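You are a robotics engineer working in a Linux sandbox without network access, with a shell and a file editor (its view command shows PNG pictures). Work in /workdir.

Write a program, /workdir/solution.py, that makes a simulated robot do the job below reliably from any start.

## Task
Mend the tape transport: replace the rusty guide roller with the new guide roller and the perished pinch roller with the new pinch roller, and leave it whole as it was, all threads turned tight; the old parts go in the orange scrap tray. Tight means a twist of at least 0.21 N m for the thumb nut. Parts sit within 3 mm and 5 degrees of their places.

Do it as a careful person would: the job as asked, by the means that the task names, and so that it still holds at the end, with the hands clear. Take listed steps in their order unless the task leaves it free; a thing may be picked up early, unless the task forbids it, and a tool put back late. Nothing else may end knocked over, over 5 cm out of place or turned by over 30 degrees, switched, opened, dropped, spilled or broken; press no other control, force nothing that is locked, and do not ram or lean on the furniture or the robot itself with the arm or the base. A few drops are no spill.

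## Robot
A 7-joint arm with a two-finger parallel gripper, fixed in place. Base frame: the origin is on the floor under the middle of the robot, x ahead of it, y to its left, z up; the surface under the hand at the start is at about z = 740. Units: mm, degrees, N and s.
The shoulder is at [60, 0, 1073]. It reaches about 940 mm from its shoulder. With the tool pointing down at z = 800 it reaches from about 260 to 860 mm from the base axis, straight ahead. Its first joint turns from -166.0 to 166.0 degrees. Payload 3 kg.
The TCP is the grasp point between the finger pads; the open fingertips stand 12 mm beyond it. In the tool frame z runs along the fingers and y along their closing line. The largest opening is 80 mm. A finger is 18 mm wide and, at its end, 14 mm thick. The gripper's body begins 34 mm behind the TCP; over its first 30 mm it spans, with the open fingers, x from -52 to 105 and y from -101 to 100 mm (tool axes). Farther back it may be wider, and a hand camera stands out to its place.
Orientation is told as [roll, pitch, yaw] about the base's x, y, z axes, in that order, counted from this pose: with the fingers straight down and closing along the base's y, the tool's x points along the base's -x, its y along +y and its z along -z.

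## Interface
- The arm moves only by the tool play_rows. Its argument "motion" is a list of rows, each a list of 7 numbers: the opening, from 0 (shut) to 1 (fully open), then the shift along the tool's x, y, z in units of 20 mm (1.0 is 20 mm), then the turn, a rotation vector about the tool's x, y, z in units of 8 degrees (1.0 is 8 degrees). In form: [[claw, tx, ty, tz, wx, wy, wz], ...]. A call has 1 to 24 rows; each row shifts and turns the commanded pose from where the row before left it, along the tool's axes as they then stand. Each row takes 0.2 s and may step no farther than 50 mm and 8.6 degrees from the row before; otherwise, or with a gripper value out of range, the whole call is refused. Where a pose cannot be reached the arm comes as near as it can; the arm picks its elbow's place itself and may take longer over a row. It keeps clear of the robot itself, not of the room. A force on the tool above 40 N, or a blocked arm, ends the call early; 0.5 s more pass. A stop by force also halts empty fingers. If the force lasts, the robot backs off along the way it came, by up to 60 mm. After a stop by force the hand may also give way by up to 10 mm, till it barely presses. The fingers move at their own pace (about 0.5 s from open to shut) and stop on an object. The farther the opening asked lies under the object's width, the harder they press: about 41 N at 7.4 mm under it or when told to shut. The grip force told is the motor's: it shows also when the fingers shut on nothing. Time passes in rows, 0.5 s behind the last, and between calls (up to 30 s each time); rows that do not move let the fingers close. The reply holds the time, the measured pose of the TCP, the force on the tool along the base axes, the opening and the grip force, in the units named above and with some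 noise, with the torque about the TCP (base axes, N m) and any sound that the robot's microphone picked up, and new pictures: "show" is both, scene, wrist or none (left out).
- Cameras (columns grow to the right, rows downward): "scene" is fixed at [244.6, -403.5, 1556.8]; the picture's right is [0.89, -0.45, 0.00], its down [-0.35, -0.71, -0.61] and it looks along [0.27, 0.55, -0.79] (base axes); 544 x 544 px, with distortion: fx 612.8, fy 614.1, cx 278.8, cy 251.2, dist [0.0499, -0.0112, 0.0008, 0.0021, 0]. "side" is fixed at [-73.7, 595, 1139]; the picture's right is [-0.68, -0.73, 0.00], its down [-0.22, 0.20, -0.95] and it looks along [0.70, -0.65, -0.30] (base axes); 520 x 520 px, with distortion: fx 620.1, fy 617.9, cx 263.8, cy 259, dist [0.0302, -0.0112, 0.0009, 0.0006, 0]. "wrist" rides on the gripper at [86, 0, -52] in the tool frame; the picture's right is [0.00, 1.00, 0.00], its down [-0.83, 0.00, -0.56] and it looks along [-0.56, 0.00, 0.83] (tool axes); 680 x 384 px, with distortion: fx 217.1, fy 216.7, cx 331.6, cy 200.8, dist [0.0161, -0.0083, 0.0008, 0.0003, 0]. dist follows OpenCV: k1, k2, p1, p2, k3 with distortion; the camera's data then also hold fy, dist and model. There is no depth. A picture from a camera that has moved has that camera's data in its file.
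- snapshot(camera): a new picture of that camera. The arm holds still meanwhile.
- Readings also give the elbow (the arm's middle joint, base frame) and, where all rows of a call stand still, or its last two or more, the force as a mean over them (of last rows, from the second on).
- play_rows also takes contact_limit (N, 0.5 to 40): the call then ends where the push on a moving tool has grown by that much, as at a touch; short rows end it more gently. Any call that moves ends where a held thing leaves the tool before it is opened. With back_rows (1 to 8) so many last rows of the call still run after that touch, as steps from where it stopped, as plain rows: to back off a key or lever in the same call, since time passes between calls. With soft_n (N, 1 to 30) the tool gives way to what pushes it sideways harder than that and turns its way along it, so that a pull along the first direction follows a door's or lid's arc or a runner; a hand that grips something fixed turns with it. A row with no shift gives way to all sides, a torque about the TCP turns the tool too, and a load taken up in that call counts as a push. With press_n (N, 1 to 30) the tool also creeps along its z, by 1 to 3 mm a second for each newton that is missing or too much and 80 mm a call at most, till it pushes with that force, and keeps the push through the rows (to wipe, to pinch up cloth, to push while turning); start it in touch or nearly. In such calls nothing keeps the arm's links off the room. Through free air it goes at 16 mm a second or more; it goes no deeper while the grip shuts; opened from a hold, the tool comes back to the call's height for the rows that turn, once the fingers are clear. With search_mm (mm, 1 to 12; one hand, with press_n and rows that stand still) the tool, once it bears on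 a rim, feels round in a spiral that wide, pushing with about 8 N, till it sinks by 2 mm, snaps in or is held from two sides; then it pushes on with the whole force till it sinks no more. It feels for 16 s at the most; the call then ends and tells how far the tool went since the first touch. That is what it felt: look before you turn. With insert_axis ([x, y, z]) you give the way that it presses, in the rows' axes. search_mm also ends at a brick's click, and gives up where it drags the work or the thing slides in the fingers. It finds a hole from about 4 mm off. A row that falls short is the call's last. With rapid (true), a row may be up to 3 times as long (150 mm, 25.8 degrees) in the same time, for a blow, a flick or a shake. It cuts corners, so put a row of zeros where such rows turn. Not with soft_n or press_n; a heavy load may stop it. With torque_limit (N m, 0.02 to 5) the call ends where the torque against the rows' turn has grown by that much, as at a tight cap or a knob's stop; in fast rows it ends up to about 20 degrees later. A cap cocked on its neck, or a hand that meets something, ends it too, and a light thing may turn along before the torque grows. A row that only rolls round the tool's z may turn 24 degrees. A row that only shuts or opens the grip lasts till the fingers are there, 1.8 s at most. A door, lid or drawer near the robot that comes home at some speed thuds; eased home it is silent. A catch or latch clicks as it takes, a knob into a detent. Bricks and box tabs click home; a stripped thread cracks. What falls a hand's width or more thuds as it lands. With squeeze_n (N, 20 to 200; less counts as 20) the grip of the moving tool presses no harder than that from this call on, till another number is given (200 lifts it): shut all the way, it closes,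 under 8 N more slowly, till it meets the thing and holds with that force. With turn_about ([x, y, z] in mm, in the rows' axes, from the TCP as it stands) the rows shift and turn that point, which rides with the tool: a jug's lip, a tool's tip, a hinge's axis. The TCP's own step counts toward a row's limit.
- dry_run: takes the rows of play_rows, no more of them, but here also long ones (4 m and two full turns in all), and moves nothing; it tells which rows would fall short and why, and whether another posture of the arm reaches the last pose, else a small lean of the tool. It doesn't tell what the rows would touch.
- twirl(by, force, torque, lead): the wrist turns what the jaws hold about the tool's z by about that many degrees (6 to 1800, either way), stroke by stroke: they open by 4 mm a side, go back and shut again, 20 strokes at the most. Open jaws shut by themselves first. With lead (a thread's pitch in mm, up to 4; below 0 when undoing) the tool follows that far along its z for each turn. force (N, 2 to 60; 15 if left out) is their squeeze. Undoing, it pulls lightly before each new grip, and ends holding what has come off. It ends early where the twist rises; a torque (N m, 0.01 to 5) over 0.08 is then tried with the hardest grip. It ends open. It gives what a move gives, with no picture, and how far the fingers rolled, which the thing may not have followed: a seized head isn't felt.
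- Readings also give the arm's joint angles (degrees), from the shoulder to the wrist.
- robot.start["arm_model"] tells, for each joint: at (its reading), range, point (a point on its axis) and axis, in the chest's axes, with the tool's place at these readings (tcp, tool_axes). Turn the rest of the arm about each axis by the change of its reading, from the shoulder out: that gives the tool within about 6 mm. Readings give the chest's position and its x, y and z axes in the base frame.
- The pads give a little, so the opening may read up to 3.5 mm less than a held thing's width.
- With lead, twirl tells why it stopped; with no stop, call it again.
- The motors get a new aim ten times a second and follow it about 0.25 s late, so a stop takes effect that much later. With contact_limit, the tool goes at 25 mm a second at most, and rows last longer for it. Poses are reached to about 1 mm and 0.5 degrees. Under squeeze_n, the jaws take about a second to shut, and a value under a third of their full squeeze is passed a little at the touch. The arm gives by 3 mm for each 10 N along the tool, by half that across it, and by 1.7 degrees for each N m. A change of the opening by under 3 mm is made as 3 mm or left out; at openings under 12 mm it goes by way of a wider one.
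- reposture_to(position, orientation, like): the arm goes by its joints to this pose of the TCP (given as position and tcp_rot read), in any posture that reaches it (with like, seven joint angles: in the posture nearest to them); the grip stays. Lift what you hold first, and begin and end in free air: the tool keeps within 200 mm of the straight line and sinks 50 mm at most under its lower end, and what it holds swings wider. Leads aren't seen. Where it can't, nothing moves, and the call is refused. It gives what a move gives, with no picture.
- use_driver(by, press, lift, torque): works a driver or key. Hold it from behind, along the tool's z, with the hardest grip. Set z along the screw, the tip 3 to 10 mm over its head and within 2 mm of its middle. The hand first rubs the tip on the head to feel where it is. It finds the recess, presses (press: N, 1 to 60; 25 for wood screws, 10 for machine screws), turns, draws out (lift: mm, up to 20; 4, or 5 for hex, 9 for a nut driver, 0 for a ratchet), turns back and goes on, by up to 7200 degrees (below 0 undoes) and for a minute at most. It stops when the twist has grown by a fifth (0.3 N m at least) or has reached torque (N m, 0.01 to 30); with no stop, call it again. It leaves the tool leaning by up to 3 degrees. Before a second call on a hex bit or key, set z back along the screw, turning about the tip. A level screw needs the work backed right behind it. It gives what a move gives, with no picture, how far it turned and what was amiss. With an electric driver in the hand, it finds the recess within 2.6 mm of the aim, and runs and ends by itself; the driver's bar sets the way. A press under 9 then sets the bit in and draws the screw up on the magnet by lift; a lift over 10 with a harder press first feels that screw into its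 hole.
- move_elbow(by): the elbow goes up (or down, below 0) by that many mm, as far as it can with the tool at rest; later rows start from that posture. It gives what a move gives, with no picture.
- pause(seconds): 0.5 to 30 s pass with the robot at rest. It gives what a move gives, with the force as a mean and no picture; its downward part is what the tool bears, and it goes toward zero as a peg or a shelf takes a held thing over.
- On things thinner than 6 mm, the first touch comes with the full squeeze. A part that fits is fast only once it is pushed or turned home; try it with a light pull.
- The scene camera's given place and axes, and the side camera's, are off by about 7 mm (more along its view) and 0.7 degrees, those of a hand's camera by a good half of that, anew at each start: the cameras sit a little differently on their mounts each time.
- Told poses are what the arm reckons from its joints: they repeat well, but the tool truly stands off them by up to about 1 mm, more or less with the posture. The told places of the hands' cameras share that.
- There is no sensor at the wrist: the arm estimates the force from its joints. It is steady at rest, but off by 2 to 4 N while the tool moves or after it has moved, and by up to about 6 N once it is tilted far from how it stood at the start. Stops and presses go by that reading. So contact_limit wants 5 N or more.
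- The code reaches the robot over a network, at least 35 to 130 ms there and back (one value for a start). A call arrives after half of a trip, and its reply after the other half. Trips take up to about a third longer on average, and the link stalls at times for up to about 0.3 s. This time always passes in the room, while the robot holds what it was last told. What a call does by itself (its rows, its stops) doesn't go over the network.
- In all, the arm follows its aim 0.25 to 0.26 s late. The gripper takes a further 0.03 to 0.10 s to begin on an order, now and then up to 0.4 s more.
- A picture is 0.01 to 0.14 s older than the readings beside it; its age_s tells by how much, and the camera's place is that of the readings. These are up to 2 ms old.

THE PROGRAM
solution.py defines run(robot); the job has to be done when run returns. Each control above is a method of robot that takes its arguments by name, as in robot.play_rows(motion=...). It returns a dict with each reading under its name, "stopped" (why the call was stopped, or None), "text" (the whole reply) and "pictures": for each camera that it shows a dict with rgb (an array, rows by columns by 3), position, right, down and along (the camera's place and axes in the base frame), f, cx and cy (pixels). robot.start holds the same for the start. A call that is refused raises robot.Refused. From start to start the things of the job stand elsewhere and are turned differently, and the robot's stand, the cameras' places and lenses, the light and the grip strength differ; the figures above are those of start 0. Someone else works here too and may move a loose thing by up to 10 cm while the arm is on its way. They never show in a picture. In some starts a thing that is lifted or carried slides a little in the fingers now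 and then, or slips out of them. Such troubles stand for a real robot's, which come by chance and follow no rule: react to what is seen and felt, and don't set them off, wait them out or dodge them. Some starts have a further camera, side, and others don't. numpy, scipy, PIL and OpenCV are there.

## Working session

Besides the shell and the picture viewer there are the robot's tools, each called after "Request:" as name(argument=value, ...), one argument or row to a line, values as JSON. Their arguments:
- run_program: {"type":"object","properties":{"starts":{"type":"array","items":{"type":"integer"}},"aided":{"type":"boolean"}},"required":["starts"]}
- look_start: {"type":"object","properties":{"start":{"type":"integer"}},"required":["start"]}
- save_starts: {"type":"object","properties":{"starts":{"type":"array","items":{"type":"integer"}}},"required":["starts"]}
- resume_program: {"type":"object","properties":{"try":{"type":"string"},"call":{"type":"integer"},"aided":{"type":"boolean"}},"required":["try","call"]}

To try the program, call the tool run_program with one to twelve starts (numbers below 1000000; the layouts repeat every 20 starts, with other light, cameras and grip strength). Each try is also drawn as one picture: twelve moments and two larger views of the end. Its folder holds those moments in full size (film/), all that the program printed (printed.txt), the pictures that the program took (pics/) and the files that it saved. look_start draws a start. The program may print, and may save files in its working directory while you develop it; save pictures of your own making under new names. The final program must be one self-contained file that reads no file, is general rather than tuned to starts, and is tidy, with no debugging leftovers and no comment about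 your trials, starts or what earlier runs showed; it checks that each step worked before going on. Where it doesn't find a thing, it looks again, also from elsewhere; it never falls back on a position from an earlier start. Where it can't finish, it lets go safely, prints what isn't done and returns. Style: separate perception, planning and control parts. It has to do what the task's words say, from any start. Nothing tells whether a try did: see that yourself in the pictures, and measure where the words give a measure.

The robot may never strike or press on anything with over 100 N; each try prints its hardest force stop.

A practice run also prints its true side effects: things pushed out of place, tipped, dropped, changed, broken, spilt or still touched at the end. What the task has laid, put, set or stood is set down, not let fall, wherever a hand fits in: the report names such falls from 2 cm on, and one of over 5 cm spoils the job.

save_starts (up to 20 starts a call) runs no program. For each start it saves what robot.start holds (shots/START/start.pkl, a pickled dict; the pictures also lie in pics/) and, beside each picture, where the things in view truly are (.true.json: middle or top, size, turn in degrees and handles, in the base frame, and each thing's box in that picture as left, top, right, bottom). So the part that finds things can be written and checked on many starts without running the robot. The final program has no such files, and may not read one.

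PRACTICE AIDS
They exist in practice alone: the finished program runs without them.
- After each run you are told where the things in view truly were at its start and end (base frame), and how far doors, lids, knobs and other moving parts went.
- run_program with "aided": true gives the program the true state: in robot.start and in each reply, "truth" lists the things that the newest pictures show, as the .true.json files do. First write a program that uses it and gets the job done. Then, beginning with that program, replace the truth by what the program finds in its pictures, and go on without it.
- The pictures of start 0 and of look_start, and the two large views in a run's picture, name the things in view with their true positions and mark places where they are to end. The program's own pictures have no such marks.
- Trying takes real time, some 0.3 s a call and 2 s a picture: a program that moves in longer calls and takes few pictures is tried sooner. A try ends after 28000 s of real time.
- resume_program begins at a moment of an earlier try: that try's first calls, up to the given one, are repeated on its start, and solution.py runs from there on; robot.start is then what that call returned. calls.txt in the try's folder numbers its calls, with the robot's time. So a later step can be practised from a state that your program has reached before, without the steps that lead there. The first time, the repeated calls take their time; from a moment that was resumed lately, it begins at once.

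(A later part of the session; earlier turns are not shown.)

```bash
cd /workdir && cut -c1-900 runs/013_start0/log.txt
```

```text
{'stopped': None, 'text': 'every row is in reach', 'every row is in reach': '', 'truth': [{'name': 'guide roller', 'centre': [509.0, 327.0, 761.0], 'size': [31.0, 31.0, 24.0], 'yaw': 131.0, 'tilt': 0, 'foot_top_z': [749.0, 773.0]}, {'name': 'pinch roller', 'centre': [535.0, 250.0, 761.0], 'size': [40.0, 40.0, 24.0], 'yaw': -90.0, 'tilt': 0, 'foot_top_z': [749.0, 773.0]}, {'name': 'roller bridge', 'centre': [501.0, 50.0, 803.0], 'size': [112.0, 18.0, 8.0], 'yaw': -90.0, 'tilt': 0, 'foot_top_z': [799.0, 807.0]}, {'name': 'thumb nut', 'centre': [501.0, 50.0, 814.0], 'size': [28.0, 28.0, 15.0], 'yaw': -90.0, 'tilt': 0, 'foot_top_z': [807.0, 822.0]}, {'name': 'rusty guide roller', 'centre': [501.0, 96.0, 786.0], 'size': [31.0, 31.0, 24.0], 'yaw': -90.0, 'tilt': 0, 'foot_top_z': [774.0, 798.0]}, {'name': 'perished pinch roller', 'centre': [501.0, 4.0, 786.0], 'size': [40.0, 40.0, 24.0], 'yaw':
{'stopped': None, 'text': 'every row is in reach', 'every row is in reach': '', 'truth': [{'name': 'guide roller', 'centre': [509.0, 327.0, 761.0], 'size': [31.0, 31.0, 24.0], 'yaw': 131.0, 'tilt': 0, 'foot_top_z': [749.0, 773.0]}, {'name': 'pinch roller', 'centre': [535.0, 250.0, 761.0], 'size': [40.0, 40.0, 24.0], 'yaw': -90.0, 'tilt': 0, 'foot_top_z': [749.0, 773.0]}, {'name': 'roller bridge', 'centre': [501.0, 50.0, 803.0], 'size': [112.0, 18.0, 8.0], 'yaw': -90.0, 'tilt': 0, 'foot_top_z': [799.0, 807.0]}, {'name': 'thumb nut', 'centre': [501.0, 50.0, 814.0], 'size': [28.0, 28.0, 15.0], 'yaw': -90.0, 'tilt': 0, 'foot_top_z': [807.0, 822.0]}, {'name': 'rusty guide roller', 'centre': [501.0, 96.0, 786.0], 'size': [31.0, 31.0, 24.0], 'yaw': -90.0, 'tilt':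 0, 'foot_top_z': [774.0, 798.0]}, {'name': 'perished pinch roller', 'centre': [501.0, 4.0, 786.0], 'size': [40.0, 40.0, 24.0], 'yaw':
{'stopped': None, 'text': 'every row is in reach', 'every row is in reach': '', 'truth': [{'name': 'guide roller', 'centre': [509.0, 327.0, 761.0], 'size': [31.0, 31.0, 24.0], 'yaw': 131.0, 'tilt': 0, 'foot_top_z': [749.0, 773.0]}, {'name': 'pinch roller', 'centre': [535.0, 250.0, 761.0], 'size': [40.0, 40.0, 24.0], 'yaw': -90.0, 'tilt': 0, 'foot_top_z': [749.0, 773.0]}, {'name': 'roller bridge', 'centre': [501.0, 50.0, 803.0], 'size': [112.0, 18.0, 8.0], 'yaw': -90.0, 'tilt': 0, 'foot_top_z': [799.0, 807.0]}, {'name': 'thumb nut', 'centre': [501.0, 50.0, 814.0], 'size': [28.0, 28.0, 15.0], 'yaw': -90.0, 'tilt': 0, 'foot_top_z': [807.0, 822.0]}, {'name': 'rusty guide roller', 'centre': [501.0, 96.0, 786.0], 'size': [31.0, 31.0, 24.0], 'yaw': -90.0, 'tilt': 0, 'foot_top_z': [774.0, 798.0]}, {'name': 'perished pinch roller', 'centre': [501.0, 4.0, 786.0], 'size': [40.0, 40.0, 24.0], 'yaw':
{'stopped': None, 'text': 'every row is in reach', 'every row is in reach': '', 'truth': [{'name': 'guide roller', 'centre': [509.0, 327.0, 761.0], 'size': [31.0, 31.0, 24.0], 'yaw': 131.0, 'tilt': 0, 'foot_top_z': [749.0, 773.0]}, {'name': 'pinch roller', 'centre': [535.0, 250.0, 761.0], 'size': [40.0, 40.0, 24.0], 'yaw': -90.0, 'tilt': 0, 'foot_top_z': [749.0, 773.0]}, {'name': 'roller bridge', 'centre': [501.0, 50.0, 803.0], 'size': [112.0, 18.0, 8.0], 'yaw': -90.0, 'tilt': 0, 'foot_top_z': [799.0, 807.0]}, {'name': 'thumb nut', 'centre': [501.0, 50.0, 814.0], 'size': [28.0, 28.0, 15.0], 'yaw': -90.0, 'tilt': 0, 'foot_top_z': [807.0, 822.0]}, {'name': 'rusty guide roller', 'centre': [501.0, 96.0, 786.0], 'size': [31.0, 31.0, 24.0], 'yaw': -90.0, 'tilt':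 0, 'foot_top_z': [774.0, 798.0]}, {'name': 'perished pinch roller', 'centre': [501.0, 4.0, 786.0], 'size': [40.0, 40.0, 24.0], 'yaw':
{'stopped': None, 'text': 'would fall short: row 6, 7, 8 (row 6: the arm is stretched; short by 22.0 mm and 0.0 degrees; no clear posture reaches the last pose from here)', 'would fall short': 'row 6, 7, 8 (row 6: the arm is stretched; short by 22.0 mm and 0.0 degrees; no clear posture reaches the last pose from here)', 'truth': [{'name': 'guide roller', 'centre': [509.0, 327.0, 761.0], 'size': [31.0, 31.0, 24.0], 'yaw': 131.0, 'tilt': 0, 'foot_top_z': [749.0, 773.0]}, {'name': 'pinch roller', 'centre': [535.0, 250.0, 761.0], 'size': [40.0, 40.0, 24.0], 'yaw': -90.0, 'tilt': 0, 'foot_top_z': [749.0, 773.0]}, {'name': 'roller bridge', 'centre': [501.0, 50.0, 803.0], 'size': [112.0, 18.0, 8.0], 'yaw': -90.0, 'tilt': 0, 'foot_top_z': [799.0, 807.0]}, {'name': 'thumb nut', 'centre': [501.0, 50.0, 814.0], 'size': [28.0, 28.0, 15.0], 'yaw': -90.0, 'tilt': 0, 'foot_top_z': [807.0, 822.0]}, {'na
{'stopped': None, 'text': 'every row is in reach', 'every row is in reach': '', 'truth': [{'name': 'guide roller', 'centre': [509.0, 327.0, 761.0], 'size': [31.0, 31.0, 24.0], 'yaw': 131.0, 'tilt': 0, 'foot_top_z': [749.0, 773.0]}, {'name': 'pinch roller', 'centre': [535.0, 250.0, 761.0], 'size': [40.0, 40.0, 24.0], 'yaw': -90.0, 'tilt': 0, 'foot_top_z': [749.0, 773.0]}, {'name': 'roller bridge', 'centre': [501.0, 50.0, 803.0], 'size': [112.0, 18.0, 8.0], 'yaw': -90.0, 'tilt': 0, 'foot_top_z': [799.0, 807.0]}, {'name': 'thumb nut', 'centre': [501.0, 50.0, 814.0], 'size': [28.0, 28.0, 15.0], 'yaw': -90.0, 'tilt': 0, 'foot_top_z': [807.0, 822.0]}, {'name': 'rusty guide roller', 'centre': [501.0, 96.0, 786.0], 'size': [31.0, 31.0, 24.0], 'yaw': -90.0, 'tilt':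 0, 'foot_top_z': [774.0, 798.0]}, {'name': 'perished pinch roller', 'centre': [501.0, 4.0, 786.0], 'size': [40.0, 40.0, 24.0], 'yaw':
time_s: 4.8
position: [333.1, -0.3, 900.2]
tcp_rot: [-0.1, -0.2, -0.1]
ft_force: [-1.0, -1.2, 0.9]
torque: [0.14, -0.11, 0.02]
grip_width: 80.1
grip_force: 0.1
joint angles: [45.2, -49.1, -62.7, 173.8, -58.5, 52.0, 38.5]
elbow: [-38.9, -204.1, 1309.0]
out of reach, approached as far as the arm can: row 3 (row 3: the arm would meet the robot's body; short by 8.0 mm and 0.0 degrees)
joints allow a turn about the tool's z of: [80.0, 0.0]
chest position: [-0.0, -0.1, 1073.0]
chest axes: [[1.0, 0.0, 0.0], [0.0, 1.0, 0.0], [0.0, 0.0, 1.0]] None
```

```bash
cd /workdir && ls -la src dev && wc -l src/*.py && cat src/00* 2>/dev/null; cat src/10_geometry.py src/20_shapes.py src/30_models.py
```

```text
dev:
total 84
drwxr-xr-x 2 agent agent 4096 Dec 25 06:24 .
drwxr-xr-x 8 agent agent 4096 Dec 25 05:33 ..
-rw-r--r-- 1 agent agent 4010 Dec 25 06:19 cal6.pkl
-rw-r--r-- 1 agent agent 1350 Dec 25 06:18 core.py
-rw-r--r-- 1 agent agent  930 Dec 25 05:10 crop0.py
-rw-r--r-- 1 agent agent 2477 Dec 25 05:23 e1.py
-rw-r--r-- 1 agent agent 1896 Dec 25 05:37 e2.py
-rw-r--r-- 1 agent agent  536 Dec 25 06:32 e3.py
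-rw-r--r-- 1 agent agent 1718 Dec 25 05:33 g1.py
-rw-r--r-- 1 agent agent 2768 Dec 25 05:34 g2.py
-rw-r--r-- 1 agent agent 1193 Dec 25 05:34 g3.py
-rw-r--r-- 1 agent agent 3419 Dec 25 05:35 g4.py
-rw-r--r-- 1 agent agent 3346 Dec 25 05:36 g5.py
-rw-r--r-- 1 agent agent 1250 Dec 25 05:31 geo0.py
-rw-r--r-- 1 agent agent 3127 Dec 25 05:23 lib.py
-rw-r--r-- 1 agent agent  810 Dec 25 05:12 mont.py
-rw-r--r-- 1 agent agent  256 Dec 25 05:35 mount.npy
-rw-r--r-- 1 agent agent 1652 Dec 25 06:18 t1.py
-rw-r--r-- 1 agent agent  706 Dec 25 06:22 t2.py
-rw-r--r-- 1 agent agent 1398 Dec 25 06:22 t3.py
-rw-r--r-- 1 agent agent 1962 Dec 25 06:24 t4.py

src:
total 84
drwxr-xr-x 2 agent agent  4096 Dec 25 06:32 .
drwxr-xr-x 8 agent agent  4096 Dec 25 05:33 ..
-rw-r--r-- 1 agent agent  3398 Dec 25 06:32 10_geometry.py
-rw-r--r-- 1 agent agent 10383 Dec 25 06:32 20_shapes.py
-rw-r--r-- 1 agent agent  7072 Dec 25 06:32 30_models.py
-rw-r--r-- 1 agent agent  7407 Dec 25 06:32 40_view.py
-rw-r--r-- 1 agent agent  5123 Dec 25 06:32 45_fit.py
-rw-r--r-- 1 agent agent 10307 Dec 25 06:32 47_find.py
-rw-r--r-- 1 agent agent 13464 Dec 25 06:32 60_plan.py
-rw-r--r-- 1 agent agent  5080 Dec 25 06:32 70_arm.py
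  122 src/10_geometry.py
  232 src/20_shapes.py
  157 src/30_models.py
  142 src/40_view.py
  111 src/45_fit.py
  201 src/47_find.py
  287 src/60_plan.py
  123 src/70_arm.py
 1375 total
"""Mend the tape transport: swap both rollers, refit the bridge and tighten the thumb nut.

Lengths are in mm, angles in degrees, forces in N. Poses are 4 x 4 matrices.
The file has five parts: geometry, models of the things, perception, planning and control;
the job itself comes last.
"""
from collections import namedtuple
from copy import copy
from dataclasses import dataclass, replace
from functools import cached_property, lru_cache

import cv2
import numpy as np
from scipy.optimize import least_squares
from scipy.spatial.transform import Rotation

# ======================================================================================
# Geometry
# ======================================================================================

UP = np.array([0.0, 0.0, 1.0])
TOOL_DOWN = np.diag([-1.0, 1.0, -1.0])


def frame(position=(0, 0, 0), rotation=None):
    pose = np.eye(4)
    pose[:3, 3] = position
    if rotation is not None:
        pose[:3, :3] = rotation
    return pose


def turn(vector):
    """The rotation matrix of a rotation vector in degrees."""
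    return cv2.Rodrigues(np.radians(np.asarray(vector, float)))[0]


def turn_vector(rotation):
    return Rotation.from_matrix(rotation).as_rotvec(degrees=True)


def about_z(angle):
    return turn([0, 0, angle])


def inverse(pose):
    return frame(-pose[:3, :3].T @ pose[:3, 3], pose[:3, :3].T)


def place(pose, points):
    return np.asarray(points, float) @ pose[:3, :3].T + pose[:3, 3]


def shifted(pose, step):
    return frame(pose[:3, 3] + step, pose[:3, :3])


def raised(pose, height):
    return shifted(pose, height * UP)


def unit(vectors):
    return vectors / np.maximum(np.linalg.norm(vectors, axis=-1, keepdims=True), 1e-9)


def wrap(angle):
    return (angle + 180.0) % 360.0 - 180.0


def bearing(vector):
    return float(np.degrees(np.arctan2(vector[1], vector[0])))


def heading(angle):
    return about_z(angle)[:, 0]


def angle_between(a, b):
    return float(np.degrees(np.arccos(np.clip(unit(a) @ unit(b), -1, 1))))


def turn_onto(a, b):
    """The smallest rotation that takes direction a to direction b."""
    axis = np.cross(a, b)
    if np.linalg.norm(axis) < 1e-9:
        axis = np.cross(a, [0.6, 0.8, 0.001])
    return turn(unit(axis) * angle_between(a, b))


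def tilt_of(pose):
    return angle_between(pose[:3, 2], UP)


def flat_distance(a, b):
    return float(np.hypot(a[0] - b[0], a[1] - b[1]))


def tool_pose(position, yaw, pitch=0.0):
    """The tool pointing down; at yaw 0 the camera is on its -x side, and pitch raises it."""
    return frame(position, about_z(yaw) @ turn([0, pitch, 0]) @ TOOL_DOWN)


def yaw_of(tool):
    return bearing(tool[:3, 1]) - 90.0



def nudged(pose, change):
    """The pose after a shift and a turn about its own origin, both in the outer axes."""
    return frame(pose[:3, 3] + change[:3], turn(change[3:]) @ pose[:3, :3])


def difference(pose, origin):
    """The nudge that takes origin to pose."""
    return np.r_[pose[:3, 3] - origin[:3, 3], turn_vector(pose[:3, :3] @ origin[:3, :3].T)]


def straight(start, goal, step, turn_step=8.0):
    """Evenly spaced poses that lead from start, left out, to goal."""
    change = difference(goal, start)
    count = int(np.ceil(max(np.linalg.norm(change[:3]) / step, np.linalg.norm(change[3:]) / turn_step, 1)))
    return [nudged(start, change * (k + 1) / count) for k in range(count)]

# ======================================================================================
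# Models of the things
# ======================================================================================

# What sets the inner side of an edge apart from the outer one. A crease lies between two
# visible faces and may not show at all.
CREASE, ANY, DARKER, REDDER, YELLOWER = range(5)

Edges = namedtuple("Edges", "points tangents outward cue facing")


def join_edges(pieces):
    return Edges(*(np.concatenate(column) for column in zip(*pieces)))


def crease(points, tangents, face_a, face_b, eye, cue):
    """Edge samples between two faces; the cue holds only where they form an outline."""
    points, tangents, face_a, face_b = np.broadcast_arrays(points, tangents, face_a, face_b)
    sees_a = ((eye - points) * face_a).sum(1) > 0
    sees_b = ((eye - points) * face_b).sum(1) > 0
    return Edges(points, tangents, unit(face_a + face_b), np.where(sees_a & sees_b, CREASE, cue),
                 sees_a | sees_b)


def spokes(radius, spacing=2.0):
    count = max(12, int(2 * np.pi * radius / spacing))
    angles = np.linspace(0, 2 * np.pi, count, endpoint=False)
    return np.stack([np.cos(angles), np.sin(angles), np.zeros(count)], 1)


def along(a, b, spacing):
    """Points on the segment from a to b that stay clear of its ends."""
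    a, b = np.asarray(a, float), np.asarray(b, float)
    count = max(3, int(np.linalg.norm(b - a) / spacing))
    return a + np.outer((np.arange(count) + 1) / (count + 1), b - a)


class Cylinder:
    """A solid round a vertical axis."""

    def __init__(self, radius, bottom, top, material=None, at=(0, 0), cue=ANY, rims=True):
        self.radius, self.bottom, self.top = radius, bottom, top
        self.material, self.cue, self.rims = material, cue, rims
        self.at = np.array([*at, 0.0])

    def edges(self, eye):
        pieces = []
        radial = spokes(self.radius)
        for height, side in ((self.top, UP), (self.bottom, -UP)) if self.rims else ():
            rim = self.at + self.radius * radial + height * UP
            pieces.append(crease(rim, np.cross(UP, radial), radial, side, eye, self.cue))
        to_eye = eye - self.at
        reach = np.hypot(*to_eye[:2])
        spread = np.degrees(np.arccos(min(1.0, self.radius / max(reach, 1e-6))))
        for sign in (-1, 1):
            out = heading(bearing(to_eye) + sign * spread)
            foot = self.at + self.radius * out
            line = along(foot + self.bottom * UP, foot + self.top * UP, 2.0)
            ones = np.ones((len(line), 1))
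            useful = reach > 1.5 * self.radius and self.top - self.bottom > 5
            pieces.append(Edges(line, ones * UP, ones * out, np.full(len(line), self.cue),
                                np.full(len(line), useful)))
        return join_edges(pieces)

    def surface(self):
        """Points on the faces, with their normals."""
        radial = spokes(self.radius, 6.0)
        points, normals = [], []
        for share in (0.3, 0.7) if self.top - self.bottom > 5 else ():
            points.append(self.radius * radial + (self.bottom + share * (self.top - self.bottom)) * UP)
            normals.append(radial)
        for height, side in ((self.top, UP), (self.bottom, -UP)):
            for share in (0.6, 0.8):
                points.append(share * self.radius * radial + height * UP)
                normals.append(np.broadcast_to(side, radial.shape))
        return self.at + np.concatenate(points), np.concatenate(normals)

    def hull(self):
        """Points all over the solid, for telling how near something comes."""
        rings = [radius * spokes(radius, 4.0) for radius in np.arange(self.radius, 0, -6.0)]
        heights = np.linspace(self.bottom, self.top, 2 + int((self.top - self.bottom) / 6))
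        return self.at + np.concatenate([rings[0] + height * UP for height in heights]
                                        + [ring + height * UP for ring in rings[1:]
                                           for height in (self.bottom, self.top)])

    def blocks(self, points, eye, margin):
        """Whether the line from each point to the eye passes through the solid."""
        start, step = points - self.at, eye - points
        near, far = slab(start[:, 2], step[:, 2], self.bottom - margin, self.top + margin)
        a = np.maximum((step[:, :2] ** 2).sum(1), 1e-9)
        b = (start[:, :2] * step[:, :2]).sum(1)
        c = (start[:, :2] ** 2).sum(1) - (self.radius + margin) ** 2
        root = np.sqrt(np.maximum(b * b - a * c, 0))
        return (np.maximum(np.maximum(near, (-b - root) / a), 0)
                < np.minimum(np.minimum(far, (root - b) / a), 1))

    def distance(self, points):
        """Distance of points from the solid, negative inside."""
        radial = np.hypot(*(points - self.at)[..., :2].T) - self.radius
        axial = np.maximum(self.bottom - points[..., 2], points[..., 2] - self.top)
        return outside(np.stack([radial, axial], -1))


class Box:
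    def __init__(self, low, high, material=None, cue=ANY, spacing=3.0):
        self.low, self.high = np.array(low, float), np.array(high, float)
        self.material, self.cue, self.spacing = material, cue, spacing

    def edges(self, eye):
        pieces = []
        axes = np.eye(3)
        for i, j, k in ((0, 1, 2), (1, 2, 0), (2, 0, 1)):
            for sign_j, sign_k in ((-1, -1), (-1, 1), (1, -1), (1, 1)):
                a = np.where(sign_j * axes[j] + sign_k * axes[k] > 0, self.high, self.low)
                line = along(a, a + axes[i] * (self.high - self.low), self.spacing)
                piece = crease(line, axes[i], sign_j * axes[j], sign_k * axes[k], eye, self.cue)
                pieces.append(piece._replace(facing=piece.facing & (self.high[i] - self.low[i] > 6)))
        return join_edges(pieces)

    def surface(self):
        size = self.high - self.low
        inner = [np.linspace(0, 1, max(2, int(length / 7)) + 2)[1:-1] for length in size]
        points, normals = [], []
        for axis in range(3):
            for end in (0, 1):
                shares = [[end] if i == axis else inner[i] for i in range(3)]
                grid = np.stack(np.meshgrid(*shares), -1).reshape(-1, 3)
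                points.append(self.low + grid * size)
                normals.append(np.broadcast_to(np.eye(3)[axis] * (2 * end - 1), grid.shape))
        return np.concatenate(points), np.concatenate(normals)

    def hull(self):
        size = self.high - self.low
        spacing = max(5.0, np.median(size) / 15)
        shares = [np.linspace(0, 1, 2 + int(length / spacing)) for length in size]
        grid = np.stack(np.meshgrid(*shares), -1).reshape(-1, 3)
        return self.low + grid[(grid % 1 == 0).any(1)] * size

    def blocks(self, points, eye, margin):
        near, far = slab(points, eye - points, self.low - margin, self.high + margin)
        return np.maximum(near.max(1), 0) < np.minimum(far.min(1), 1)

    def distance(self, points):
        return outside(np.maximum(self.low - points, points - self.high))


def slab(start, step, low, high):
    """The stretch of start + t * step that lies between low and high."""
    step = np.where(np.abs(step) < 1e-9, 1e-9, step)
    a, b = (low - start) / step, (high - start) / step
    return np.minimum(a, b), np.maximum(a, b)


def outside(excess):
    return np.linalg.norm(np.maximum(excess, 0), axis=-1) + np.minimum(excess.max(-1), 0)


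class Mark:
    """A flat outline on a face, such as a hole or a label."""

    def __init__(self, points, outward, normal, cue):
        self.points, self.normal, self.cue = points, np.asarray(normal, float), cue
        self.outward = np.broadcast_to(np.asarray(outward, float), points.shape)

    def edges(self, eye):
        return Edges(self.points, np.cross(self.normal, self.outward), self.outward,
                     np.full(len(self.points), self.cue),
                     unit(eye - self.points) @ self.normal > 0.15)


def hole(radius, centre, normal=UP):
    radial = spokes(radius, 1.0)
    return Mark(centre + radius * radial, radial, normal, DARKER)


def rectangle(centre, length, width, cue, spacing=1.5, corner=0.5):
    """The four sides of a level rectangle, without its corners."""
    x, y = np.array([1.0, 0, 0]), np.array([0, 1.0, 0])
    sides = []
    for out, half, run, span in ((x, length / 2, y, width / 2), (y, width / 2, x, length / 2)):
        for sign in (-1, 1):
            middle = centre + sign * half * out
            line = along(middle - (span - corner) * run, middle + (span - corner) * run, spacing)
            sides.append(Mark(line, sign * out, UP, cue))
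    return sides


class Shape:
    """A rigid thing: its solids, and the outlines that a picture is matched with."""

    def __init__(self, name, solids, marks=(), outlined=None):
        self.name, self.solids = name, list(solids)
        self.outlines = list(marks) + (self.solids if outlined is None else list(outlined))

    @cached_property
    def hull(self):
        return np.concatenate([solid.hull() for solid in self.solids])

    @cached_property
    def bounds(self):
        return self.hull.min(0), self.hull.max(0)

    def underside(self, pose):
        """The height of the shape's lowest point."""
        return float((self.hull @ pose[2, :3]).min() + pose[2, 3])

    def blocks(self, points, eye, margin):
        hit = np.zeros(len(points), bool)
        for solid in self.solids:
            hit |= solid.blocks(points, eye, margin)
        return hit

    def edges(self, eye):
        """All edge samples; `facing` tells which of them the eye can see."""
        edges = join_edges([outline.edges(eye) for outline in self.outlines])
        hidden = self.blocks(edges.points + 0.1 * edges.outward, eye, -0.15)
        return edges._replace(facing=edges.facing & ~hidden)

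    def patches(self, eye):
        """Visible points of the surface, for each material."""
        for solid in self.solids:
            if solid.material is None:
                continue
            points, normals = solid.surface()
            seen = (unit(eye - points) * normals).sum(1) > 0.25
            seen &= ~self.blocks(points + 0.3 * normals, eye, -0.1)
            yield solid.material, points[seen]

    def distance(self, points):
        return np.min([solid.distance(points) for solid in self.solids], axis=0)



# A material is a range of brightness, of red against green and of blue against green.
RED = ((2.8, 5.6), (0.68, 3.0), (-0.45, 0.35))
ORANGE = ((2.8, 5.6), (0.42, 1.6), (-1.9, -0.4))
BRASS = ((3.1, 5.6), (0.02, 0.47), (-1.4, -0.48))
WOOD = ((3.9, 5.6), (0.06, 0.40), (-0.65, -0.22))
BLACK = ((0.0, 4.25), (-0.13, 0.15), (-0.24, 0.15))
BROWN = ((3.1, 4.8), (0.08, 0.38), (-0.45, -0.10))
RUST = ((2.8, 4.8), (0.36, 0.74), (-0.65, -0.14))
STEEL = ((3.9, 5.7), (-0.10, 0.17), (-0.24, 0.12))

# The plate's frame lies in the middle of its top; y points from the rollers to the heads.
PLATE_HEIGHT, BOARD_HEIGHT, TRAY_FLOOR = 22.0, 9.0, 4.0
GUIDE_PIN, POST, PINCH_PIN, CAPSTAN = (-46.0, -34.0), (0.0, -34.0), (46.0, -34.0), (58.3, -9.7)
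PIN_TOP, STUD_TOP, PITCH = 46.0, 53.0, 1.0


def plate_shape():
    block = Box([-75, 27.85, 0], [35, 61.05, 5.2], cue=DARKER)
    solids = [Box([-119, -74, -PLATE_HEIGHT], [119, 74, 0]), block]
    solids += [Box([x - 12, 31, 0], [x + 12, 57, 30]) for x in (-56, -20, 16)]
    solids += [Cylinder(8.5, 0, 37, at=POST), Cylinder(3, 37, STUD_TOP, at=POST),
               Cylinder(3.5, 0, 37, at=CAPSTAN), Cylinder(7, 0, 4, at=CAPSTAN)]
    for pin in (GUIDE_PIN, PINCH_PIN):
        solids += [Cylinder(6, 0, 12, at=pin), Cylinder(3, 12, PIN_TOP, at=pin)]
    marks = rectangle(np.array([0, 0, 0.35]), 238.5, 148.4, ANY, spacing=4.0, corner=8.0)
    for x, y, length in ((-46, -66, 29.8), (46, -66, 29.8), (80.2, 44, 39.8)):
        marks += rectangle(np.array([x, y, 0.5]), length, 8.9, DARKER, spacing=2.0)
    return Shape("plate", solids, marks, [block])


def tray_shape():
    walls = [Box([-65, y, 0], [65, y + 4, 30], ORANGE) for y in (-55, 51)]
    walls += [Box([x, -55, 0], [x + 4, 55, 30], ORANGE) for x in (-65, 61)]
    return Shape("scrap tray", walls + [Box([-65, -55, 0], [65, 55, TRAY_FLOOR], ORANGE)],
                 outlined=[Box([-65, -55, 0], [65, 55, 30], cue=REDDER)])


def board_shape():
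    """The board's outline doesn't tell which way round it lies, so pegs are allowed for both ways."""
    wood = Box([-65, -50, 0], [65, 50, BOARD_HEIGHT], WOOD, YELLOWER)
    pegs = [Cylinder(3, BOARD_HEIGHT, 21, at=(side * x, side * 10)) for side in (-1, 1) for x in (-34, 30)]
    return Shape("roller board", [wood] + pegs, outlined=[wood])


def bore(radius, half_height, x=0.0):
    return [hole(radius, np.array([x, 0, side * half_height]), side * UP) for side in (-1, 1)]


def guide_shape(name, flanges, waist):
    return Shape(name, [Cylinder(15.5, 9, 12, flanges), Cylinder(15.5, -12, -9, flanges),
                        Cylinder(12, -9, 9, waist, rims=False)], bore(3.2, 12))


def pinch_shape(name, material, cue):
    return Shape(name, [Cylinder(20, -10, 10, material, cue=cue),
                        Cylinder(9, -12, 12, BRASS, cue=YELLOWER)], bore(3.05, 12))


def nut_shape():
    return Shape("thumb nut", [Cylinder(13.8, -2.5, 7.5, BRASS, cue=YELLOWER),
                               Cylinder(7, -7.5, -2.5, BRASS, cue=YELLOWER)], bore(3.05, 7.5))


def bridge_shape():
    return Shape("roller bridge", [Box([-56, -9, -4], [56, 9, 4], RED, REDDER)],
                 [mark for x in (-46, 0, 46) for mark in bore(3.5, 4, x)])


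@dataclass(frozen=True, eq=False)
class Part:
    """A part of the transport. Its frame lies in its middle, with z along its bore."""
    shape: Shape
    material: tuple
    width: float
    height: float
    grip_height: float      # how far above its middle the TCP takes it
    seat: np.ndarray        # its place in the plate's frame
    pin_top: float          # the height over the plate of the pin that it goes on
    round: bool = True
    reversible: bool = True

    @property
    def name(self):
        return self.shape.name


def upright(part, pose, up=UP):
    """The pose, named so that the part's z points upward if it looks the same either way up."""
    if part.reversible and pose[:3, 2] @ up < 0:
        return pose @ np.diag([1.0, -1.0, -1.0, 1.0])
    return pose


PLATE, TRAY, BOARD = plate_shape(), tray_shape(), board_shape()
LEAFLET = Shape("leaflet", [Box([-215, 180, -PLATE_HEIGHT], [215, 380, 250])])

NEW_GUIDE = Part(guide_shape("new guide roller", STEEL, None), STEEL, 31, 24, 8.0,
                 frame([*GUIDE_PIN, 24]), PIN_TOP)
NEW_PINCH = Part(pinch_shape("new pinch roller", BLACK, DARKER), BLACK, 40, 24, 4.0,
                 frame([*PINCH_PIN, 24]), PIN_TOP)
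OLD_GUIDE = replace(NEW_GUIDE, shape=guide_shape("rusty guide roller", RUST, RUST), material=RUST)
OLD_PINCH = replace(NEW_PINCH, shape=pinch_shape("perished pinch roller", BROWN, ANY), material=BROWN)
BRIDGE = Part(bridge_shape(), RED, 18, 8, 9.2, frame([*POST, 41]), STUD_TOP, round=False)
NUT = Part(nut_shape(), BRASS, 28, 15, 6.3, frame([*POST, 52.5]), STUD_TOP, reversible=False)
PARTS = (NEW_GUIDE, NEW_PINCH, OLD_GUIDE, OLD_PINCH, BRIDGE, NUT)


def assembly_shape():
    """The plate as it is found, with the rollers, the bridge and the nut on it."""
    x, y = POST
    bridge = Box([x - 56, y - 9, 37], [x + 56, y + 9, 45], RED, REDDER)
    nut = Cylinder(13.8, 50, 60, BRASS, POST, YELLOWER)
    rollers = [Cylinder(15.5, 12, 36, at=GUIDE_PIN), Cylinder(20, 14, 34, at=PINCH_PIN)]
    return Shape("tape transport", PLATE.solids + rollers + [bridge, nut], PLATE.outlines, [bridge, nut])


ASSEMBLY = assembly_shape()

# The hand, in the tool's frame.
FULL_OPENING, FINGERTIP = 80.0, 11.8
CAMERA_MOUNT = frame([86.3, 0, -51.4], turn_onto(UP, np.array([-0.562, 0, 0.8271])) @ about_z(90))


def finger_boxes(opening, margin):
    boxes = []
    for thickness, low, high in ((14, -8, FINGERTIP), (24, -40, -8)):
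        near, far = opening / 2, opening / 2 + thickness + margin
        boxes += [Box([-9.5 - margin, a, low], [9.5 + margin, b, high]) for a, b in ((near, far), (-far, -near))]
    return boxes


def finger_shape(opening):
    return Shape("fingers", finger_boxes(opening, 0))


@lru_cache(maxsize=None)
def hand_shape(opening, margin=0):
    """The fingers, the gripper's body, its camera and the wrist, widened by a margin."""
    body = [([-52, -101, -110], [52, 101, -34]), ([0, -32, -110], [110, 32, -34]),
            ([-65, -65, -260], [65, 65, -110])]
    return Shape("hand", finger_boxes(opening, margin)
                 + [Box(np.subtract(low, margin), np.add(high, margin)) for low, high in body])


def pad_shape(opening):
    """The outlines of the dark finger pads, which tell where the hand's camera sits."""
    marks = []
    for side in (-1, 1):
        inner, outer = side * (opening / 2 + 1), side * (opening / 2 + 9.2)
        front, sideways = np.array([1.0, 0, 0]), np.array([0.0, side, 0])
        marks += [Mark(along([9.24, outer, -6], [9.24, outer, 8], 1), sideways, front, DARKER),
                  Mark(along([8, outer, -5.6], [-8, outer, -5.6], 1), sideways, -UP, DARKER),
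                  Mark(along([9.24, inner, 8.8], [9.24, outer, 8.8], 1), UP, front, DARKER),
                  Mark(along([-9.8, inner, -5.6], [-9.8, outer - side, -5.6], 1), -front, -UP, DARKER)]
    return Shape("pads", [], marks)
```

```bash
cd /workdir && cat src/40_view.py src/45_fit.py
```

```text
# ======================================================================================
# Perception
# ======================================================================================

# Colour weights that give each cue's contrast, indexed by the cue.
CUE_WEIGHTS = np.array([[0, 0, 0], [0, 0, 0], [-0.33, -0.34, -0.33], [0.8, -0.5, -0.3],
                        [0.45, 0.3, -0.75]], np.float32)
DIRECTIONS = 12


def sample(image, pixels):
    """Bilinear samples of an image at an array of pixels."""
    flat = np.asarray(pixels, np.float32).reshape(-1, 2)
    padded = np.concatenate([flat, np.zeros((1024 - len(flat) % 1024, 2), np.float32)])
    values = cv2.remap(image, padded.reshape(-1, 1024, 2), None, cv2.INTER_LINEAR,
                       borderMode=cv2.BORDER_REPLICATE)
    values = values.reshape(-1, *image.shape[2:])[:len(flat)]
    return values.reshape(*np.shape(pixels)[:-1], *image.shape[2:])


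class View:
    """A picture with its camera."""

    def __init__(self, picture, correction=None):
        axes = np.array([picture["right"], picture["down"], picture["along"]], float).T
        self.told = frame(picture["position"], Rotation.from_matrix(axes).as_matrix())
        self.pose = self.told if correction is None else self.told @ correction
        self.focal = np.array([picture["f"], picture.get("fy", picture["f"])], float)
        self.centre = np.array([picture["cx"], picture["cy"]], float)
        self.lens = np.array(picture.get("dist", np.zeros(5)), float)
        self.image = cv2.GaussianBlur(np.asarray(picture["rgb"], np.float32), (0, 0), 0.6)
        self.size = np.array(self.image.shape[1::-1])
        self.in_front = []      # (shape, pose, margin) of things that hide part of the picture

    @property
    def eye(self):
        return self.pose[:3, 3]

    def relative_to(self, origin):
        """The same view with everything told in another frame."""
        view, back = copy(self), inverse(origin)
        view.pose = back @ self.pose
        view.in_front = [(shape, back @ pose, margin) for shape, pose, margin in self.in_front]
        return view

    @property
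    def tool(self):
        """For the hand's camera: where the tool stood."""
        return self.told @ inverse(CAMERA_MOUNT)

    def pixels(self, points):
        """Where points, given in the camera's own frame, show."""
        depth = np.maximum(points[..., 2], 1.0)
        x, y = points[..., 0] / depth, points[..., 1] / depth
        k1, k2, p1, p2, k3 = self.lens
        r2 = np.minimum(x * x + y * y, 4.0)
        radial = 1 + r2 * (k1 + r2 * (k2 + r2 * k3))
        bent = np.stack([x * radial + 2 * p1 * x * y + p2 * (r2 + 2 * x * x),
                         y * radial + p1 * (r2 + 2 * y * y) + 2 * p2 * x * y], -1)
        return bent * self.focal + self.centre

    def project(self, points):
        return self.pixels(place(inverse(self.pose), points))

    def cast(self, pixels, height):
        """Where the lines of sight through pixels meet a level plane; NaN where they miss it."""
        flat = cv2.undistortPoints(((pixels - self.centre) / self.focal).reshape(-1, 1, 2),
                                   np.eye(3), self.lens).reshape(-1, 2)
        rays = np.column_stack([flat, np.ones(len(flat))]) @ self.pose[:3, :3].T
        fall = np.where(rays[:, 2] < -0.05, rays[:, 2], np.nan)
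        return self.eye + rays * ((height - self.eye[2]) / fall)[:, None]

    def scale_at(self, point):
        """Pixels per mm at a point."""
        return self.focal[0] / max(place(inverse(self.pose), point)[2], 20.0)

    def shows(self, points, margin=2):
        """Whether points lie before the camera and within the picture."""
        local = place(inverse(self.pose), points)
        return (local[..., 2] > 20) & self.contains(self.pixels(local), margin)

    def contains(self, pixels, margin=2):
        return ((pixels >= margin) & (pixels <= self.size - 1 - margin)).all(-1)

    def hides(self, points, owner=None):
        """Which points are behind a known thing other than the one they belong to."""
        hit = np.zeros(len(points), bool)
        for shape, pose, margin in self.in_front:
            if shape is not owner:
                back = inverse(pose)
                hit |= shape.blocks(place(back, points), place(back, self.eye), margin)
        return hit

    def visible_edges(self, shape, pose, screened=True):
        """The shape's edge samples in sight, with their pixels and pixel normals."""
        edges = shape.edges(place(inverse(pose), self.eye))
        index = np.flatnonzero(edges.facing)
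        if screened:
            index = index[~self.hides(place(pose, edges.points[index]), shape)]
        edges = Edges(*(column[index] for column in edges))
        at, ahead, beside = self.project(place(pose, np.stack(
            [edges.points, edges.points + 0.2 * edges.tangents, edges.points + 0.2 * edges.outward])))
        normals = unit(ahead - at)[:, ::-1] * [1, -1]
        normals *= np.where(((beside - at) * normals).sum(1) < 0, -1, 1)[:, None]
        keep = self.shows(place(pose, edges.points), 4 if screened else -40)
        return Edges(*(column[keep] for column in edges)), at[keep], normals[keep]

    def find_edges(self, at, normals, cues, reach):
        """Offset along each normal to the best nearby edge, and that edge's contrast."""
        steps = np.arange(-np.ceil(reach) - 1, np.ceil(reach) + 1.1, 0.5)
        line = at[:, None] + steps[None, :, None] * normals[:, None]
        sideways = (normals[:, ::-1] * [1, -1])[:, None]
        profile = sum(sample(self.image, line + k * sideways) for k in (-1, 0, 1)) / 3
        fall = profile[:, :-2] - profile[:, 2:]
        contrast = np.where((cues <= ANY)[:, None], np.linalg.norm(fall, axis=2) / np.sqrt(3),
                            (fall * CUE_WEIGHTS[cues][:, None]).sum(2))
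        before, middle, after = contrast[:, :-2], contrast[:, 1:-1], contrast[:, 2:]
        offsets = steps[2:-2]
        merit = np.where((middle >= before) & (middle >= after), np.sqrt(np.maximum(middle, 0)), 0)
        merit = merit * np.exp(-0.5 * (offsets / (0.8 * reach)) ** 2)
        best = (np.arange(len(at)), merit.argmax(1))
        bend = np.minimum(before[best] - 2 * middle[best] + after[best], -1e-6)
        fine = np.clip(0.25 * (before[best] - after[best]) / bend, -0.25, 0.25)
        return offsets[best[1]] + fine, np.where(merit[best] > 0, middle[best], 0)

    @cached_property
    def colours(self):
        """For each pixel: brightness, and red and blue against green, all as logarithms."""
        level = np.log(self.image + 6.0)
        return np.dstack([level.mean(2), level[..., 0] - level[..., 1], level[..., 2] - level[..., 1]])

    @cached_property
    def edge_maps(self):
        """For each of some directions, how clearly an edge runs across it close to each pixel."""
        across, down = (cv2.Sobel(self.image, cv2.CV_32F, *order, scale=0.25) for order in ((1, 0), (0, 1)))
        xx, xy, yy = ((a * b).mean(2) for a, b in ((across, across), (across, down), (down, down)))
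        clear = (xx + yy) / (xx + yy + 80.0)
        direction = 0.5 * np.arctan2(2 * xy, xx - yy)
        maps = [clear * np.cos(direction - np.float32(np.pi * k / DIRECTIONS)) ** 8
                for k in range(DIRECTIONS)]
        return np.stack([cv2.GaussianBlur(cv2.dilate(one, None), (0, 0), 0.8) for one in maps])


Sighting = namedtuple("Sighting", "pose score")


def align(pairs, poses_for, spread, reaches):
    """Find the values at which shapes lie on the edges in their pictures.

    pairs holds (view, shape); poses_for(values) gives a pose for each pair; spread tells how far
    each value is expected to be from zero; reaches are the search widths of the rounds in pixels.
    """
    spread = np.maximum(spread, 1e-4)
    values = np.zeros(len(spread))
    for reach in reaches:
        matches = []
        for (view, shape), pose in zip(pairs, poses_for(values)):
            edges, at, normals = view.visible_edges(shape, pose)
            offsets, contrast = view.find_edges(at, normals, edges.cue, reach)
            matches.append((view, edges.points, at + offsets[:, None] * normals,
                            normals * (contrast / np.hypot(contrast, 8.0))[:, None]))

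        def misses(trial):
            return np.concatenate([((view.project(place(pose, points)) - found) * normals).sum(1)
                                   for (view, points, found, normals), pose
                                   in zip(matches, poses_for(trial))])

        miss = misses(values)
        slopes = np.stack([(misses(values + step) - miss) / 0.01 for step in 0.01 * np.eye(len(values))], 1)
        change = np.zeros(len(values))
        for tolerance in (0.6 * reach, 0.4 * reach, 0.3 * reach):
            weights = 1 / (1 + ((miss + slopes @ change) / tolerance) ** 2) ** 2
            change = -np.linalg.solve(slopes.T @ (slopes * weights[:, None]) + np.diag(spread ** -2),
                                      slopes.T @ (weights * miss) + values / spread ** 2)
        values = values + change
    return values


def refine(shape, pose, views, spread, reaches=(3, 2.5, 2, 1.5, 1.5)):
    change = align([(view, shape) for view in views], lambda values: [nudged(pose, values)] * len(views),
                   np.array(spread, float), reaches)
    return nudged(pose, change)


def is_made_of(colours, material):
    low, high = np.array(material, np.float32).T
    return ((colours >= low) & (colours <= high)).all(-1)


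def edge_weights(edges):
    return np.where(edges.cue == CREASE, 0.3, 1.0)


def edge_support(view, shape, pose):
    """The share of the shape's outline that the picture confirms."""
    edges, at, normals = view.visible_edges(shape, pose)
    offsets, contrast = view.find_edges(at, normals, edges.cue, 2.0)
    found = contrast ** 2 / (contrast ** 2 + 25) * np.exp(-0.5 * (offsets / 0.8) ** 2)
    weights = edge_weights(edges)
    whole = edge_weights(view.visible_edges(shape, pose, screened=False)[0]).sum()
    return float(found @ weights / max(weights.sum(), 0.5 * whole, 20.0))


def colour_support(view, shape, pose):
    """The share of the shape's visible surface that has its material's colour."""
    right = [np.ones(1, bool)]
    for material, points in shape.patches(place(inverse(pose), view.eye)):
        points = place(pose, points)
        points = points[view.shows(points) & ~view.hides(points, shape)]
        right.append(is_made_of(sample(view.colours, view.project(points)), material))
    return float(np.concatenate(right).mean())


def judge(shape, pose, views):
    return Sighting(pose, float(np.mean([
        edge_support(view, shape, pose) * (0.2 + 0.8 * colour_support(view, shape, pose)) for view in views])))


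def best_shift(view, shape, pose, shifts, screened=False):
    """Try the shape at many shifts from a pose; return the one that suits the edges best."""
    edges, _, normals = view.visible_edges(shape, pose, screened)
    if len(normals) < 12:
        return Sighting(pose, 0.0)
    some = slice(None, None, 1 + len(normals) // 250)
    points, normals = place(pose, edges.points[some]), normals[some]
    weights = edge_weights(edges)[some]
    direction = np.rint(np.arctan2(normals[:, 1], normals[:, 0]) / np.pi * DIRECTIONS).astype(int) % DIRECTIONS
    pixels = np.rint(view.project(points + shifts[:, None])).astype(int)
    x, y = np.moveaxis(np.clip(pixels, 0, view.size - 1), -1, 0)
    scores = (view.edge_maps[direction, y, x] * view.contains(pixels, 1)) @ weights / weights.sum()
    return Sighting(shifted(pose, shifts[scores.argmax()]), float(scores.max()))


def lattice(reaches, step):
    """Shifts up to the given reaches along x, y and z."""
    spans = [step * np.arange(-int(reach / step), int(reach / step) + 1) for reach in reaches]
    return np.stack(np.meshgrid(*spans), -1).reshape(-1, 3)


def best_of(shape, guesses, views, spread, count):
    """Refine the most promising of some rough sightings; return the best one, if any."""
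    tried, best = [], None
    for guess in sorted(guesses, key=lambda one: -one.score):
        if sum(flat_distance(guess.pose[:3, 3], pose[:3, 3]) < 15 for pose in tried) >= max(4, count // 2):
            continue
        tried.append(guess.pose)
        sighting = judge(shape, refine(shape, guess.pose, views, spread), views)
        if best is None or sighting.score > best.score:
            best = sighting
        if len(tried) == count:
            break
    return best
```

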